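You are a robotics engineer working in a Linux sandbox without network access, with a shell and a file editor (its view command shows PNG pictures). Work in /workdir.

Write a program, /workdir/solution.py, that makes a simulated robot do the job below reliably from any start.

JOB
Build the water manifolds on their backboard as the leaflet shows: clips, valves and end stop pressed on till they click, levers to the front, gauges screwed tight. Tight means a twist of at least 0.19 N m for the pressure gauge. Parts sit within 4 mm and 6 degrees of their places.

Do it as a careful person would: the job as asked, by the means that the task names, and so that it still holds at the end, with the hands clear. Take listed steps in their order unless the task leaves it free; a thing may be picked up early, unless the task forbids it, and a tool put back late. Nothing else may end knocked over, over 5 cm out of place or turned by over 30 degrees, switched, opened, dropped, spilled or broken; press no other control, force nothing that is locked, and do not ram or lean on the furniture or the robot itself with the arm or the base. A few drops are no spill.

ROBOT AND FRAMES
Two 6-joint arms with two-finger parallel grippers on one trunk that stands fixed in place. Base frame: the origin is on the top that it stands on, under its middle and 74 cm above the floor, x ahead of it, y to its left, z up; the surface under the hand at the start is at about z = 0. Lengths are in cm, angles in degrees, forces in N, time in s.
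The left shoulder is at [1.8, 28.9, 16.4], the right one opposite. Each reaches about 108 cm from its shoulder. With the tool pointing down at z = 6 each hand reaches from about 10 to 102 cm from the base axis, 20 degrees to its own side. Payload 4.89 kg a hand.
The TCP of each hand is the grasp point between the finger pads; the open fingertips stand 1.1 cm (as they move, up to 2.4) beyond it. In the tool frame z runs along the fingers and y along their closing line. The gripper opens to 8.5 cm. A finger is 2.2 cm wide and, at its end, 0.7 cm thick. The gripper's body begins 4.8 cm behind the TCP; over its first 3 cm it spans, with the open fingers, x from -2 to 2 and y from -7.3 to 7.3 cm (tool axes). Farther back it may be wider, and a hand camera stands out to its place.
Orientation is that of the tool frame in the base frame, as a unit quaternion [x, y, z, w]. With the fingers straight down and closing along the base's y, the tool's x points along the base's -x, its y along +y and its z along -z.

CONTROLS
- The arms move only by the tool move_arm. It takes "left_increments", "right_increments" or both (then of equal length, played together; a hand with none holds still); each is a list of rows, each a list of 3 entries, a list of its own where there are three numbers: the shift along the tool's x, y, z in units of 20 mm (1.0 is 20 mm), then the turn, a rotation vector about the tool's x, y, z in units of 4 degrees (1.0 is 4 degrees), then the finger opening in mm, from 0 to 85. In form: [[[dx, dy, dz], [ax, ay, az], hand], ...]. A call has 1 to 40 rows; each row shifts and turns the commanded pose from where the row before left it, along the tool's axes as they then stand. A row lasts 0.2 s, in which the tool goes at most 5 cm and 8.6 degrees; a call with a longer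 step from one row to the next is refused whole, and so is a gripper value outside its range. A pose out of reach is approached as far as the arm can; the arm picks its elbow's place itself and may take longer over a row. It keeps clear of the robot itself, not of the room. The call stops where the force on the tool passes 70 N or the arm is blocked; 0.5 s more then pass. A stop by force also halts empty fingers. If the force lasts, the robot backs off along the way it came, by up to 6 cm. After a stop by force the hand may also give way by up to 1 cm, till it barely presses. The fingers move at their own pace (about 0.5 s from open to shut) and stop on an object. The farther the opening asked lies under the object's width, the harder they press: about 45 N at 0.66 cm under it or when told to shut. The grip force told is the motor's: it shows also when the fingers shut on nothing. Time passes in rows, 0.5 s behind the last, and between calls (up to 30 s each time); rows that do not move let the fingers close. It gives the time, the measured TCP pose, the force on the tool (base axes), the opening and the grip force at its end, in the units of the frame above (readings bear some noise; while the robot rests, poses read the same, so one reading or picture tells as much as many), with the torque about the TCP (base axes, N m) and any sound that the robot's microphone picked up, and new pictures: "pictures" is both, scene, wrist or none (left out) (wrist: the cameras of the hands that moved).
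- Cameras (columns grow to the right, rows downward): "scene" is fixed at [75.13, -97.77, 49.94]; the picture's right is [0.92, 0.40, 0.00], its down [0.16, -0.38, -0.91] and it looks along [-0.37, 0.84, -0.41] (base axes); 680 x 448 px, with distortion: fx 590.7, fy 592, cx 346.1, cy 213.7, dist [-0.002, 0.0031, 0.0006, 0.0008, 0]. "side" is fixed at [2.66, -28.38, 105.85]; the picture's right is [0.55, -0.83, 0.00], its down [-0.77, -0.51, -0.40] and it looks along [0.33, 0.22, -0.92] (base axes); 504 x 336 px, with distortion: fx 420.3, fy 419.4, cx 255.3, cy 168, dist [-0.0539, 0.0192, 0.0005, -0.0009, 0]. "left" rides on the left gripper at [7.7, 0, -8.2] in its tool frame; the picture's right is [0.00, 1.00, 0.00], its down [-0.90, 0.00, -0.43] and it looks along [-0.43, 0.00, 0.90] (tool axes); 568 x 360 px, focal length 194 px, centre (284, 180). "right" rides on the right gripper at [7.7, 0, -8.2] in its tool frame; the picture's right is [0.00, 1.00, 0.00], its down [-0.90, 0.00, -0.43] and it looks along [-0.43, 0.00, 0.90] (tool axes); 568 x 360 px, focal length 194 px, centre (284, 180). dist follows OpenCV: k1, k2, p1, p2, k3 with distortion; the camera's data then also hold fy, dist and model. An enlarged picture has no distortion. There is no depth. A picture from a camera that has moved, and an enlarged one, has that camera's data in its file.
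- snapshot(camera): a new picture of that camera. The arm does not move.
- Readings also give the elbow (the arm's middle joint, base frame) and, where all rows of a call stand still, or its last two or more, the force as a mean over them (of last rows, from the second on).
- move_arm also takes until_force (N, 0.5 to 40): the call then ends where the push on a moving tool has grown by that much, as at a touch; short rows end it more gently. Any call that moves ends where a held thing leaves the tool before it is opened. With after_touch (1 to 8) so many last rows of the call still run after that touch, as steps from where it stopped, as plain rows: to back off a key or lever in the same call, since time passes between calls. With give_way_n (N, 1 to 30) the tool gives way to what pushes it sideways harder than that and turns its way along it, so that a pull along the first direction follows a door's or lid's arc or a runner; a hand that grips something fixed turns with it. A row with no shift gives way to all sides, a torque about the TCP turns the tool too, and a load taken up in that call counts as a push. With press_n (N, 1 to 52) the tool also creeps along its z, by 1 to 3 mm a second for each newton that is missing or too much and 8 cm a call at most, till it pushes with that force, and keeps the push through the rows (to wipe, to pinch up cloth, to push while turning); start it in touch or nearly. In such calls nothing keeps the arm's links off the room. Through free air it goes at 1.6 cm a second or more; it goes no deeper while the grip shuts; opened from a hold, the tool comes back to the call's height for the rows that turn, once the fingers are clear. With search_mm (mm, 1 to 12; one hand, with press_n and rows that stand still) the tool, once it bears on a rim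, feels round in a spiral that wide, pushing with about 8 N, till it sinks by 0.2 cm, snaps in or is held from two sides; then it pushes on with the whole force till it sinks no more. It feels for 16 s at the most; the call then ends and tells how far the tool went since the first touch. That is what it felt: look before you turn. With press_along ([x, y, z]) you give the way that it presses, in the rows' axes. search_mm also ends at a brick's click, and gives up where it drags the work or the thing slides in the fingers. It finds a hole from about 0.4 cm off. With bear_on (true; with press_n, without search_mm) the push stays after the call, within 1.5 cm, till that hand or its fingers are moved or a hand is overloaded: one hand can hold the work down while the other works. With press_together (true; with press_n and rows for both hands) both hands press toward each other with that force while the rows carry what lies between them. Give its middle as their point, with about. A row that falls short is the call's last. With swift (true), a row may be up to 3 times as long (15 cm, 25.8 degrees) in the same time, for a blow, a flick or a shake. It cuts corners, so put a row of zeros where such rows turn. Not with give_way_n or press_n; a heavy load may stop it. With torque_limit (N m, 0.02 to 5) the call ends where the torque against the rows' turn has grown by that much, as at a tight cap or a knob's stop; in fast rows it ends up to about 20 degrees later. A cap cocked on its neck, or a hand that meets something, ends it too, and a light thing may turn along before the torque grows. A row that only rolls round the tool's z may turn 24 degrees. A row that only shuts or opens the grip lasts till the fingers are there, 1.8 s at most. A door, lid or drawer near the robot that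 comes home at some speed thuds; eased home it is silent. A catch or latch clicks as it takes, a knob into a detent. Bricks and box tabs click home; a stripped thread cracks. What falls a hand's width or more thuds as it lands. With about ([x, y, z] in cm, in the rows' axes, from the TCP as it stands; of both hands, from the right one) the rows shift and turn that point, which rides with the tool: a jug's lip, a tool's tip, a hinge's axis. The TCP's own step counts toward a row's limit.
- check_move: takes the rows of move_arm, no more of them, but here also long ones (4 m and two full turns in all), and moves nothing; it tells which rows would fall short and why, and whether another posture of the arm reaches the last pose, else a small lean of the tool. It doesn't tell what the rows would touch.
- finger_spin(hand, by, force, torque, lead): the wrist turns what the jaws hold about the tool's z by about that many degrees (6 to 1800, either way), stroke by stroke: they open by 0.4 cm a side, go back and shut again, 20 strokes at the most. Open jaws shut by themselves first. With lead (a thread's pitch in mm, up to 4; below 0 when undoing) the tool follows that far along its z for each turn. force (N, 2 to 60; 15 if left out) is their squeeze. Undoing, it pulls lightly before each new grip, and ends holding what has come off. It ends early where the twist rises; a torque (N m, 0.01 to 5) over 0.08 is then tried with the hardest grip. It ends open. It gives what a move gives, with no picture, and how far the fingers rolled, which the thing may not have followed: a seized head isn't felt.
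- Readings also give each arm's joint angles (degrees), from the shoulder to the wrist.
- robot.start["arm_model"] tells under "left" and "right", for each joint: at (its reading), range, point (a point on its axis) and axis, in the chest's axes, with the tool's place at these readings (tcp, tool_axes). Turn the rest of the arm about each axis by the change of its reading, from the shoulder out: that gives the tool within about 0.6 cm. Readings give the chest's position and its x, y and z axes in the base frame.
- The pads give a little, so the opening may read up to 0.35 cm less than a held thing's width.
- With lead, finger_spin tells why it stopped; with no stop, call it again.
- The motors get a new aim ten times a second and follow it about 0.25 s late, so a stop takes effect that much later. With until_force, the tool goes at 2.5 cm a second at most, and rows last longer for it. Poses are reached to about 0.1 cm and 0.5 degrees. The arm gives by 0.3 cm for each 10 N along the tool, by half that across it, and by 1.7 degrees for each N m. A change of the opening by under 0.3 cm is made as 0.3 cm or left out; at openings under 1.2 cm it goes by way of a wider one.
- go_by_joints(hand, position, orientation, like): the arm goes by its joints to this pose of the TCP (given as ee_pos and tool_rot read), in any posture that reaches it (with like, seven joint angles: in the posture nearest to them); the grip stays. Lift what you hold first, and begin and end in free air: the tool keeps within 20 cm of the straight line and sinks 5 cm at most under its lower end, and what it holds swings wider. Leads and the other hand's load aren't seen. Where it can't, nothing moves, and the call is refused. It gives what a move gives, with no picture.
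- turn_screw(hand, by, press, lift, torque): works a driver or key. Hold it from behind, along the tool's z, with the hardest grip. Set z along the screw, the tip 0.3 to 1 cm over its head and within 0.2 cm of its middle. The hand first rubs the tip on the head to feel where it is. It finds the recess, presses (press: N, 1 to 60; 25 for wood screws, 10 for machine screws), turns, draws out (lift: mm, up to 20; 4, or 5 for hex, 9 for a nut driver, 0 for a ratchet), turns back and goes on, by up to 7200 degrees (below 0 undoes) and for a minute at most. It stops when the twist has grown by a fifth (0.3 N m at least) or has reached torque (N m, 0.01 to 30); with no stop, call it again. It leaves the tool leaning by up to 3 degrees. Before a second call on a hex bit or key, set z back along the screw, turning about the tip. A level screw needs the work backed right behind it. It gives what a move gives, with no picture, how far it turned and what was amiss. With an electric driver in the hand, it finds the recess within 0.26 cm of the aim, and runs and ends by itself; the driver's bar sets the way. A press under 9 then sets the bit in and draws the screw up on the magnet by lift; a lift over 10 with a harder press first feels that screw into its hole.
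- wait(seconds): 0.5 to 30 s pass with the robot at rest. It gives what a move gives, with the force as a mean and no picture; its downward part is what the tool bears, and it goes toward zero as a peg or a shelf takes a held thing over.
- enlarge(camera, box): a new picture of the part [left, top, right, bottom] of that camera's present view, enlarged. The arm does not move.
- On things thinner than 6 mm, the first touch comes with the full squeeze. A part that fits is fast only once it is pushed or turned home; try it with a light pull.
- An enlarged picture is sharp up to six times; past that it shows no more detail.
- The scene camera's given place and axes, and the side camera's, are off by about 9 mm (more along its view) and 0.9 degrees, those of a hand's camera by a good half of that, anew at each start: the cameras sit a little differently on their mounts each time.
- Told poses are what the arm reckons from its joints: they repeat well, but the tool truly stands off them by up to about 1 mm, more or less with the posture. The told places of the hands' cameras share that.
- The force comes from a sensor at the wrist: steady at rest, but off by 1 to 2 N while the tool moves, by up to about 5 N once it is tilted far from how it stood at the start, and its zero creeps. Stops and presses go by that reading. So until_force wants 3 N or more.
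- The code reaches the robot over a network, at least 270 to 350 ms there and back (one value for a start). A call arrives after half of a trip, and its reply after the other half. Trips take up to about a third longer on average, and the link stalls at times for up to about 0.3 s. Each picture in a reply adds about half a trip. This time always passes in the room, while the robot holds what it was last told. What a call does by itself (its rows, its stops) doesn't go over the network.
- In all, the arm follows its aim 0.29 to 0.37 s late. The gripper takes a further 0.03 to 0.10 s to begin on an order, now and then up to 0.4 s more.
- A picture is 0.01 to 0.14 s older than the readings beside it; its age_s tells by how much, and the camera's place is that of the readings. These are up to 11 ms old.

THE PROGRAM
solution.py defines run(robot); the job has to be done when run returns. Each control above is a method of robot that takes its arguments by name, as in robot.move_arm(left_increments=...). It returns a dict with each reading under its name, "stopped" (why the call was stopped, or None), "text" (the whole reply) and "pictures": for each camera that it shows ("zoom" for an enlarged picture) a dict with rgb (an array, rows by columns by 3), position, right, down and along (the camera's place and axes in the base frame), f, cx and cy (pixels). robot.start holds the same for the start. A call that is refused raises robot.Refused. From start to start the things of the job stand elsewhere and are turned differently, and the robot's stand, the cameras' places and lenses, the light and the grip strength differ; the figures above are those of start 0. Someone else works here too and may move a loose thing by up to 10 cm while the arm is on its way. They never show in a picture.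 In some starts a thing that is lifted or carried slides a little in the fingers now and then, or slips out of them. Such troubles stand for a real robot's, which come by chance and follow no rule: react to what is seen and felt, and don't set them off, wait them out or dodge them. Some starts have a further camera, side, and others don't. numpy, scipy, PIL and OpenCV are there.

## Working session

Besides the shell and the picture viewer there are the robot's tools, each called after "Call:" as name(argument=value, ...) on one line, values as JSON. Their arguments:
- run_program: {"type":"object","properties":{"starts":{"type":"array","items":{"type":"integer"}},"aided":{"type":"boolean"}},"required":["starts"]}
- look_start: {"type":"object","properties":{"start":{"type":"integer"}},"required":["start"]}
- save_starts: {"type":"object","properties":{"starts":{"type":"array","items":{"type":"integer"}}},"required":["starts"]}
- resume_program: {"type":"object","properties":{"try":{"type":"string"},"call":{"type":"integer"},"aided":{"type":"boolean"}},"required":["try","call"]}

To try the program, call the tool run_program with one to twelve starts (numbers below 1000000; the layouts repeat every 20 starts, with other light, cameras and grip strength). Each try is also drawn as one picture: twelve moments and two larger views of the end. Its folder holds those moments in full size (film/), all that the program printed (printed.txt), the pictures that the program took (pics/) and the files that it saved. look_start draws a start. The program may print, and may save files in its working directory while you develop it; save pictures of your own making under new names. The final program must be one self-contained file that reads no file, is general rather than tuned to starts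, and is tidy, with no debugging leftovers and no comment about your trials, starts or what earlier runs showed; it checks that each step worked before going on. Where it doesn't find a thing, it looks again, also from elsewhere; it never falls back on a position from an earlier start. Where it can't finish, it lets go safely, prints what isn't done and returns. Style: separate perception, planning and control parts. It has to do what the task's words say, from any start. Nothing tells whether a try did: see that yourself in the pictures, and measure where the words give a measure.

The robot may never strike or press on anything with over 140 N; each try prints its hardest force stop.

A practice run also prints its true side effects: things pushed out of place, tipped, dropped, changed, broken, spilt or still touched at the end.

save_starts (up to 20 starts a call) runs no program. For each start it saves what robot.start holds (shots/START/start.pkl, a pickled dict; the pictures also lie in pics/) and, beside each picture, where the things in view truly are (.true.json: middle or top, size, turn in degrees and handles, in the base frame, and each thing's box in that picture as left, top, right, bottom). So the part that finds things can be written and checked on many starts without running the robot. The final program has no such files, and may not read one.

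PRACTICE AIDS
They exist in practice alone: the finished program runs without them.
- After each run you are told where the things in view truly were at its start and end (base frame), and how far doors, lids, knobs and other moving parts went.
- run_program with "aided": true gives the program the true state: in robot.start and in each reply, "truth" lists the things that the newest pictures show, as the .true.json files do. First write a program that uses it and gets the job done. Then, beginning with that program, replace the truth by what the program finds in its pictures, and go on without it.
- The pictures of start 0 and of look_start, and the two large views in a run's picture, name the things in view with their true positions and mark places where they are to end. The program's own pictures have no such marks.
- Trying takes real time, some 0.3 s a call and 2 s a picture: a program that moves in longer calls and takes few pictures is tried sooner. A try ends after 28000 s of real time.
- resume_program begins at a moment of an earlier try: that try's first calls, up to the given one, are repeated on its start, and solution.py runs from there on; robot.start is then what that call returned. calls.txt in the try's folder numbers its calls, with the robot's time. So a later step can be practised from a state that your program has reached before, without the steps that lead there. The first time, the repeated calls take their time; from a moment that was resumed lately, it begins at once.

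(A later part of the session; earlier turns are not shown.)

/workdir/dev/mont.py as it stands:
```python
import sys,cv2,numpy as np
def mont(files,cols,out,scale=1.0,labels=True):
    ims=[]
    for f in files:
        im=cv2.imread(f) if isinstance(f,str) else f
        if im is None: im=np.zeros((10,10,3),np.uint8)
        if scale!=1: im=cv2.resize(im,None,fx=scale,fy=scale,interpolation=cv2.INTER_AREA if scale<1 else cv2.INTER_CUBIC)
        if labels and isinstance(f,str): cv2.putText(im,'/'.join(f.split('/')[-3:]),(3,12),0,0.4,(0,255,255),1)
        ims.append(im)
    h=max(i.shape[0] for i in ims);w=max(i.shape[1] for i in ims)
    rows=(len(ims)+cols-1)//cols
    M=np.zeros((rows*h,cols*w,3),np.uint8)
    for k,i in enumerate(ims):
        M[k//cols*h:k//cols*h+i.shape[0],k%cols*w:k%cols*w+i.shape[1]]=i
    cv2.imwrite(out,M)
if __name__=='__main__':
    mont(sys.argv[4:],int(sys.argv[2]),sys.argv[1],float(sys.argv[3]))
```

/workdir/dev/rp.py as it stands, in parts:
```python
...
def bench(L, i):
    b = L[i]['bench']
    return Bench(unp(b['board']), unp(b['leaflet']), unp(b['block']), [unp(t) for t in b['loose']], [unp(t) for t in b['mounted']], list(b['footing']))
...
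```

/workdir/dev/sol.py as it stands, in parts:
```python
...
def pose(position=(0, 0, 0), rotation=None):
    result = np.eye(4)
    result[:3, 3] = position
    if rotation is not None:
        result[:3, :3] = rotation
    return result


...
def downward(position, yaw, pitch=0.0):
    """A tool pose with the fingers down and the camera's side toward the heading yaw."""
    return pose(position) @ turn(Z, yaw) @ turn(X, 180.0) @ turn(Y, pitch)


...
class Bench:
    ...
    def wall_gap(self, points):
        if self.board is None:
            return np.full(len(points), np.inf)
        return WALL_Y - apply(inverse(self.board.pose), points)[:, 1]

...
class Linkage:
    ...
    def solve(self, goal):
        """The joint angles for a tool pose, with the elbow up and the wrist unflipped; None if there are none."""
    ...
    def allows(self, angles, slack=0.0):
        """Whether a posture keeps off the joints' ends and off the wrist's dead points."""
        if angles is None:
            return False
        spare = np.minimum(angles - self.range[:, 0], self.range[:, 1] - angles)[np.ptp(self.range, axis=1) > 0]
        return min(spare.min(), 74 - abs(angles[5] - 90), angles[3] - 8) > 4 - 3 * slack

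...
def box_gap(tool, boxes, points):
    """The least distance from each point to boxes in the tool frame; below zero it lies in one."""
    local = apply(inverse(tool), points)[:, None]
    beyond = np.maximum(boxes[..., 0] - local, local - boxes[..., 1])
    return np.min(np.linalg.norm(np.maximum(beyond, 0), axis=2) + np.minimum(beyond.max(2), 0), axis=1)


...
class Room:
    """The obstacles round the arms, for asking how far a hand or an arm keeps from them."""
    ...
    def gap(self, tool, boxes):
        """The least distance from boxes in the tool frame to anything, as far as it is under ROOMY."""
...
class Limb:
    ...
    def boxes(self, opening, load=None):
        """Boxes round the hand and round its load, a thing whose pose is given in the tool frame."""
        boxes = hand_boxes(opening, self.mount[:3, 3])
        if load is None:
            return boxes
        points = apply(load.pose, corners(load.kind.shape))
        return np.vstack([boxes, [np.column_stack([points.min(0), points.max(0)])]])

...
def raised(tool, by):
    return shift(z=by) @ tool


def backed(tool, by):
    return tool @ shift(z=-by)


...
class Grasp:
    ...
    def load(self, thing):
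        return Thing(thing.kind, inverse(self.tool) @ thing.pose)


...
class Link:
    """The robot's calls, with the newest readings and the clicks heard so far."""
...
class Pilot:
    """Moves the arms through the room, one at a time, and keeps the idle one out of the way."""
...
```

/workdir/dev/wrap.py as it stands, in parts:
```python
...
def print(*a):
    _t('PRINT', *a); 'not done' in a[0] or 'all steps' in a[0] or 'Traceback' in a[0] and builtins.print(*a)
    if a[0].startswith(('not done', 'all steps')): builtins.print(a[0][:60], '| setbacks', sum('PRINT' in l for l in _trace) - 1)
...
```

View /workdir/dev/m.png

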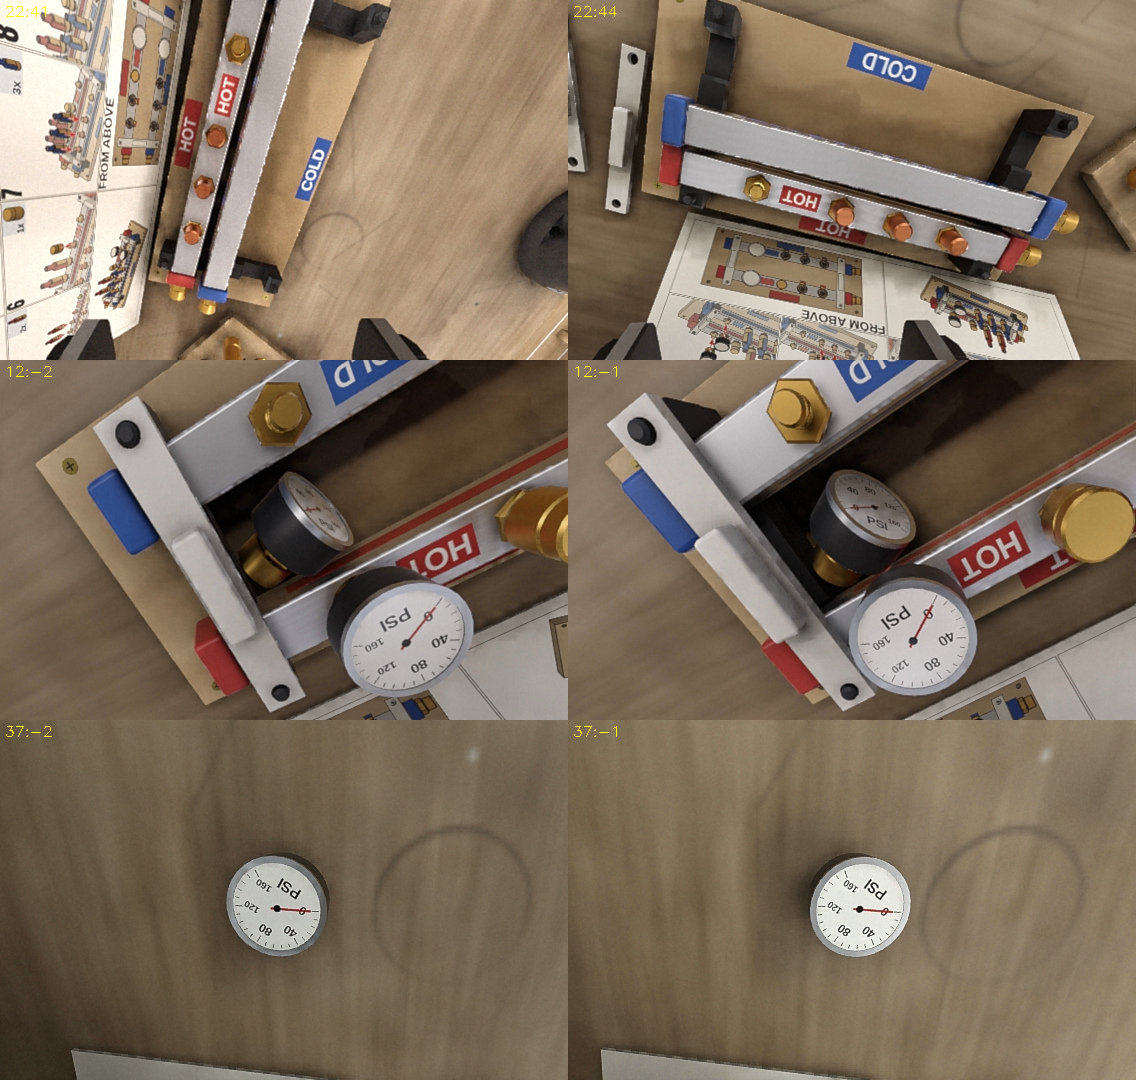

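```bash
cd /workdir && for r in 023_start37 023_start22 022_start12; do grep -B3 "left the tool" runs/$r/trace.txt | grep -v -e PRINT -e check -e '^--' | cut -c1-150; done; echo; for f in runs/0{16,17,18,21,22,23}_*/trace.txt; do grep -B1 -m40 "finger " $f | grep -v '^--' | awk -v f=$f '/until_force/{printf "\n%s touch %s", substr(f,6,12), $(NF>12?9:9)} /finger /{for(i=1;i<=NF;i++) if($i=="p") z=$(i+3); printf " | %s roll %s", z, $NF}' ; done 2>/dev/null | sed 's/[])]//g' | head -40; sed -n 160,164p runs/023_start37/calls.txt;  sed -n 200,208p runs/023_start22/calls.txt
```

```text
[156 266s]    move_a r {'until_force': 7} p [16.41, 8.72, 3.46] F [0.0, -0.3, 0.4] Mz 0.0 w 4.25   
[158 268s]   held v34 d [-0.07  0.02  0.07] rot [ 0.2 -0.2  0.2] s 0.92  nominal [16.45  8.34  2.77] -85.5 [('cold m', [16.4, 8.4, 2.8], -86.0, 0)]
[158 268s]  picked v34 right w 2.81/2.80 open 4.2 cost 0.1 hdg -86 tilt 0 [('cold m', [16.4, 8.4, 2.8], -86.0, 0)]
[161 272s]    move_a r {} p [20.64, 8.77, 16.02] F [-0.4, -0.2, 0.1] Mz 0.0 w 0.0 stopped in row 4 (right hand): the held thing left the tool; the com
[658 976s]    move_a l {'until_force': 7} p [40.84, 37.82, 10.45] F [-0.2, -0.5, 0.5] Mz 0.03 w 2.99   
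[660 978s]   held v94 d [ 0.09  0.01 -0.15] rot [ 0.3 -1.1  0.7] s 0.82  nominal [40.47 37.58  6.01] -55.1 [('ball v', [40.5, 37.5, 6.0], -55.0, 0)]
[660 978s]  picked v94 left w 1.51/1.55 open 3.0 cost 0.2 hdg -145 tilt 0 [('ball v', [40.5, 37.5, 6.0], -55.0, 0)]
[662 980s]    move_a l {} p [40.8, 37.83, 18.31] F [0.0, -0.4, -0.3] Mz 0.01 w 0.0 stopped in row 4 (left hand): the held thing left the tool; the com
[862 1327s]    move_a r {'until_force': 7} p [47.35, -37.38, 4.92] F [0.0, -0.3, 0.6] Mz 0.01 w 5.83   
[864 1329s]   held v131 d [ 0.1   0.02 -0.15] rot [ 0.1  3.7 -0.6] s 0.81  nominal [ 47.35 -37.38   2.16] 11.1 [('pressu', [47.3, -37.3, 2.1], -110.0,
[864 1329s]  picked v131 right w 4.25/4.40 open 5.8 cost 0.2 hdg 161 tilt 0 [('pressu', [47.3, -37.3, 2.1], -110.0, 0)]
[867 1332s]    move_a r {} p [47.48, -36.87, 17.38] F [-0.3, 0.2, 0.5] Mz 0.0 w 0.0 stopped in row 1 (right hand): the held thing left the tool; the c
[202 356s]    move_a r {'until_force': 7} p [20.89, 26.72, 3.51] F [0.3, -0.8, -0.1] Mz 0.03 w 4.22   
[204 357s]   held v38 d [-0.02  0.02  0.02] rot [ 0.1 -0.6  0. ] s 0.90  nominal [20.52 26.48  2.77] -146.4 [('cold m', [20.6, 26.5, 2.8], -146.0, 0)]
[204 357s]  picked v38 right w 2.81/2.80 open 4.2 cost 0.0 hdg -146 tilt 0 [('cold m', [20.6, 26.5, 2.8], -146.0, 0)]
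[207 364s]    move_a r {} p [36.77, 15.08, 16.12] F [-0.1, 0.2, -0.2] Mz 0.02 w 0.0 stopped in row 12 (right hand): the held thing left the tool; the 
[137 234s]    move_a r {'until_force': 7} p [25.89, 4.52, 3.43] F [-0.3, 0.0, 0.5] Mz 0.0 w 4.2   
[139 236s]   held v33 d [-0.05 -0.02  0.05] rot [ 0.1 -1.  -0. ] s 0.90  nominal [25.88  4.18  2.75] -90.6 [('hot ma', [25.9, 4.3, 2.8], -91.0, 0)]
[139 236s]  picked v33 right w 2.80/2.80 open 4.2 cost 0.1 hdg -90 tilt 0 [('hot ma', [25.9, 4.3, 2.8], -91.0, 0)]
[143 245s]    move_a r {} p [43.75, 6.45, 10.87] F [-0.5, -0.6, 0.3] Mz 0.01 w 0.0 stopped in row 3 (right hand): the held thing left the tool; the co


016_start0/t touch -13.82, | 11.69 roll 900.0 | 11.55 roll 532.0
016_start0/t touch -19.81, | 11.75 roll 900.0 | 11.59 roll 522.0
018_start2/t touch 2.06, | 11.67 roll 900.0 | 11.47 roll 521.0
018_start28/ touch -13.71, | 11.62 roll 900.0 | 11.36 roll 512.0
018_start28/ touch -19.79, | 11.71 roll 900.0 | 11.45 roll 522.0
018_start3/t touch -3.33, | 11.71 roll 900.0 | 11.59 roll 520.0
018_start3/t touch -3.29, | 11.65 roll 900.0 | 11.46 roll 521.0
022_start14/ touch -13.86, | 11.73 roll 900.0 | 11.59 roll 522.0
022_start14/ touch -19.86, | 11.61 roll 900.0 | 11.45 roll 524.0
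022_start19/ touch -13.88, | 11.63 roll 900.0 | 11.39 roll 521.0
022_start19/ touch -19.88, | 11.61 roll 900.0 | 11.35 roll 533.0
022_start31/ touch -3.29, | 11.77 roll 900.0 | 11.68 roll 533.0
022_start31/ touch -3.31, | 11.8 roll 900.0 | 11.61 roll 521.0
023_start12/ touch -3.23, | 12.22 roll 160.0 | 12.23 roll 0.0 | 12.22 roll 0.0 | 12.23 roll 0.0
023_start12/ touch -3.25, | 11.75 roll 900.0 | 11.66 roll 525.0
023_start37/ touch -3.22, | 12.03 roll 900.0 | 11.87 roll 625.0
023_start5/t touch -13.9, | 11.79 roll 900.0 | 11.58 roll 521.0
023_start5/t touch -19.85, | 11.71 roll 900.0 | 11.53 roll 533.0160 270.8 s move_arm
161 272.3 s move_arm
162 274.3 s move_arm
163 275.3 s check_move
164 280.9 s move_arm
200 348.4 s enlarge
201 350.3 s move_arm
202 355.8 s move_arm
203 357.2 s move_arm
204 357.5 s enlarge
205 358.0 s check_move
206 360.1 s move_arm
207 363.5 s move_arm
208 365.4 s move_arm
```

```bash
cd /workdir && cat dev/t2.py; awk '/^\[9[89][0-9] /' runs/023_start37/trace.txt | cut -c1-200 | tail -32 | head -24; python3 - <<'E'
import pickle
d=pickle.load(open('/workdir/shots/17/start.pkl','rb')); print(d['arm_model']['right']['range'])
E
```

```text
from rp import *
L=load('012_start0'); b=bench(L,len(L)-1)
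st=pickle.load(open('/workdir/shots/0/start.pkl','rb'))
class R: start=st
link=Link(R); P=Pilot(link,b)
thing=[t for t in b.loose if t.kind is MANIFOLD['blue']][0]
room=Room(b,thing)
for tool,w,c in grips_from_above(thing):
  for limb in P.arms:
    a=limb.linkage.solve(tool)
    print(limb.side,tool[:3,3],heading(tool[:,0]),free_opening(limb,tool,w,room),a,limb.effort(tool,room),limb.effort(raised(tool,9),room))
    if a is not None:
        balls=limb.linkage.balls(a); arm=balls[:28]
        g=np.array((room.for_arm.query(arm[:, :3])[0], b.wall_gap(arm[:, :3]) - 2, arm[:, 2]))-arm[:,3]
        print('   ',g.min(1),g.argmin(1), (box_gap(tool,limb.boxes(5),balls[:11,:3])-balls[:11,3]).min())
[987 1672s]    park right [ 35. -34.  54.] NO
[987 1672s]    park right [ 36. -42.  54.] NO
[987 1672s]    park right [ 42. -42.  42.] NO
[987 1672s]    park right [ 37. -60.  42.] NO
[987 1672s]    park right [ 19. -19.  64.] NO
[987 1672s]    park right [ 24. -24.  64.] NO
[987 1672s]    park right [ 29. -29.  64.] NO
[991 1684s]    park right [ 42. -42.  42.] NO
[991 1684s]    park right [ 41. -51.  42.] NO
[991 1684s]    park right [ 35. -34.  54.] NO
[991 1684s]    park right [ 36. -42.  54.] NO
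[991 1684s]    park right [ 37. -60.  42.] NO
[991 1684s]    park right [ 19. -19.  64.] NO
[991 1684s]    park right [ 24. -24.  64.] NO
[991 1684s]    park right [ 29. -29.  64.] NO
[995 1689s]  scan left v154 [ 52. -35.   2.] 28 loose 1
[995 1689s]  inspect gauge c=[ 51.58 -34.95   2.28] yaw=-170.4 lean=0.3 s=0.88 [('pressu', [51.5, -34.9, 2.1], -34.0, 0)]
[995 1689s] PRINT gauge on the cold manifold: the gauge can't be taken as it lies
[997 1696s] == attempt gauge on the cold manifold
[997 1696s]    travel right [ 57. -36.  14.] NO
[997 1696s]    travel right [ 53. -40.  14.] NO
[997 1696s]    travel right [ 57. -36.  14.] NO
[997 1696s]    travel right [ 57. -34.  14.] NO
[997 1696s]    travel right [ 55. -39.  14.] NO
[[-170.0, 170.0], [-95.0, 112.0], [0.0, 0.0], [2.0, 164.0], [-66.0, 273.0], [-170.0, 170.0], [-175.0, 175.0]]
```

```bash
cd /workdir && cat > dev/t2.py <<'E'
from rp import *
L=load('023_start37'); b=bench(L,154)
st=pickle.load(open('/workdir/shots/17/start.pkl','rb'))
class R: start=st
link=Link(R); P=Pilot(link,b); limb=P.arms[1]
tool=backed(pose((52.2,-35.61,4.25),L[152]['tool'][:3,:3]),9); room=Room(b)
def rep(tool,op=5.36):
    a=limb.linkage.solve(tool)
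    if a is None: print('no ik'); return
    balls=limb.linkage.balls(a); arm=balls[:28]
    g=np.array((room.for_arm.query(arm[:, :3])[0], b.wall_gap(arm[:, :3]) - 2, arm[:, 2]))-arm[:,3]
    print(tool[:3,3],a.round(),limb.linkage.allows(a),'gap %.1f'%room.gap(tool,limb.boxes(op)),g.min(1),g.argmin(1), (box_gap(tool,limb.boxes(5),balls[:11,:3])-balls[:11,3]).min().round(1))
print(tool[:3,2]); rep(tool); rep(raised(tool,10)); rep(raised(tool,30))
for p in ((42,-42,42),(35,-34,54)): rep(pose(p,tool[:3,:3])); rep(downward(p,180))
E
cd dev && python3 t2.py
```

```text
[-0.42  0.55 -0.72]
[ 56.01 -40.57  10.72] [ -24.   26.    0.   95.   80.   70. -154.] True gap 0.2 [16.66  6.16  9.4 ] [27 27  0] 33.5
[ 56.01 -40.57  20.72] [ -24.   20.    0.   87.   67.   70. -154.] True gap 0.2 [18.98  6.15  9.4 ] [27 27  0] 31.5
[ 56.01 -40.57  40.72] [ -24.   19.    0.   59.   38.   70. -154.] True gap 0.2 [20.8   6.15  9.4 ] [ 2 27  0] 25.5
[ 42. -42.  42.] [ -32.    0.    0.   79.   37.   76. -161.] True gap 1.6 [20.06 20.16  9.4 ] [ 2 27  0] 21.1
[ 42. -42.  42.] [-22. -20.   0.  95.  75.  90. -22.] True gap 1.6 [21.03 26.15  9.4 ] [ 2 27  0] 27.7
[ 35. -34.  54.] [ -28.   -6.    0.   66.   19.   73. -157.] True gap 1.6 [20.42 27.15  9.4 ] [ 2 27  0] 16.7
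[ 35. -34.  54.] [-11. -21.   0.  77.  56.  90. -11.] True gap 1.6 [22.63 33.13  9.4 ] [ 2 27  0] 26.1
```

```bash
cd /workdir
cat > solution.py <<'E'
def run(robot):
    def go(tag, rows, **o):
        r = robot.move_arm(right_increments=rows, **o)
        print(tag, r['right_ee_pos'], r['right_contact_force'], r['right_moment'][2], r['right_joint angles'][6], r['right_gripper_width'], str(r['stopped'])[:150], r.get('heard') or '')
    still = [[[0,0,0],[0,0,0],0]]
    go('rest', still*3)
    go('search', still*8, press_n=10, search_mm=3)
    go('pull', [[[0,0,-.06],[0,0,0],0]]*7, until_force=14)
    go('rest', still*3)
    go('down', [[[0,0,.06],[0,0,0],0]]*12, until_force=4)
    go('search', still*8, press_n=10, search_mm=3)
    go('turn', [[[0,0,0],[0,0,3],0]]*10, press_n=5)
    go('rest', still*3)
    go('pull', [[[0,0,-.06],[0,0,0],0]]*7, until_force=14)
    go('rest', still*3)
E
```

```text
(no output)
```

Call:
resume_program(try="023_start12", call=760)

```text
start 12: the program ran to its end; ended at 1303 s after 10 calls; force stops 0; side effects: mf gauge is still touched; picture: runs/024_start12/film.png
truly, at the start (base frame, cm): hot manifold middle [25.9, 4.3, 2.8], turned -90.0 degrees; cold manifold middle [15.1, 3.7, 2.8], turned -78.0 degrees; saddle clip middle [37.2, -18.5, 1.1], turned -68.0 degrees; saddle clip middle [41.4, -28.4, 1.1], turned -105.0 degrees; ball valve middle [27.4, 42.6, 6.0], turned -106.0 degrees; ball valve middle [31.5, 35.2, 6.0], turned -106.0 degrees; ball valve middle [39.0, 39.3, 6.0], turned -106.0 degrees; ball valve middle [25.8, 36.9, 6.0], turned -106.0 degrees; ball valve middle [42.2, 29.3, 1.1], turned -43.0 degrees; end stop middle [33.6, 40.8, 3.3], turned -106.0 degrees; pressure gauge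 middle [25.4, -28.2, 2.1], turned -104.0 degrees; pressure gauge middle [54.0, -30.9, 2.1], turned -107.0 degrees; manifold leaflet middle [62.4, 1.6, 13.3], turned -89.0 degrees; valve block middle [32.8, 37.9, 1.4], turned -106.0 degrees
truly, at the end (base frame, cm): hot manifold middle [43.7, 6.3, 5.7], turned -90.0 degrees; cold manifold middle [35.2, 6.2, 5.7], turned -90.0 degrees; saddle clip middle [39.5, 18.5, 7.1], turned -90.0 degrees; saddle clip middle [39.5, -8.5, 7.1], turned -90.0 degrees; ball valve middle [34.8, 4.0, 10.7], turned -90.0 degrees; ball valve middle [34.8, 14.0, 10.7], turned -90.0 degrees; ball valve middle [34.8, 9.0, 10.7], turned -90.0 degrees; ball valve middle [43.3, 14.1, 10.8], turned -90.0 degrees; ball valve middle [43.2, 9.1, 10.7], turned -90.0 degrees; end stop middle [43.7, 4.1, 8.0], turned 167.0 degrees; pressure gauge middle [25.4, -28.2, 2.1], turned -104.0 degrees; pressure gauge middle [43.7, -3.2, 9.2], turned -177.0 degrees; manifold leaflet middle [62.4, 1.6, 13.3], turned -89.0 degrees; valve block middle [32.8, 37.9, 1.4], turned -106.0 degrees
rest [43.82, -3.26, 12.57] [-0.2, -0.4, 0.6] -0.01 -5.1 4.33 None 
search [43.85, -3.15, 12.04] [-0.8, 0.2, 1.4] -0.03 -5.0 4.33 stopped in row 8 (right hand): it sank and bears again, or is held from two sides; the commanded pose is now the measured one 
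pull [43.91, -3.14, 12.86] [-0.2, -0.8, -1.2] -0.02 -5.0 4.33 None 
rest [43.9, -3.14, 12.85] [-0.2, -0.6, -1.1] -0.03 -5.0 4.33 None 
down [43.86, -3.16, 12.07] [-1.2, -0.4, 0.7] 0.0 -5.0 4.33 stopped in row 9 (right hand): the force on the tool changed by as much as was asked; the commanded pose now lies on the row's line, as far along as t 
search [43.68, -3.11, 12.07] [0.9, -1.2, 0.2] -0.04 -4.2 4.33 stopped in row 8 (right hand): it sank and bears again, or is held from two sides; the commanded pose is now the measured one 
turn [43.71, -3.17, 11.96] [0.3, -2.9, 4.9] 0.03 115.8 4.33 None 
rest [43.71, -3.17, 11.96] [0.5, -3.1, 5.2] 0.02 115.9 4.33 None 
pull [43.69, -3.16, 11.96] [-0.2, -1.0, 0.1] 0.0 116.0 4.33 stopped in row 7 (right hand): the force on the tool changed by as much as was asked; the commanded pose now lies on the row's line, as far along as t 
rest [43.7, -3.16, 11.96] [2.4, -1.9, -2.7] -0.01 116.0 4.33 None
```

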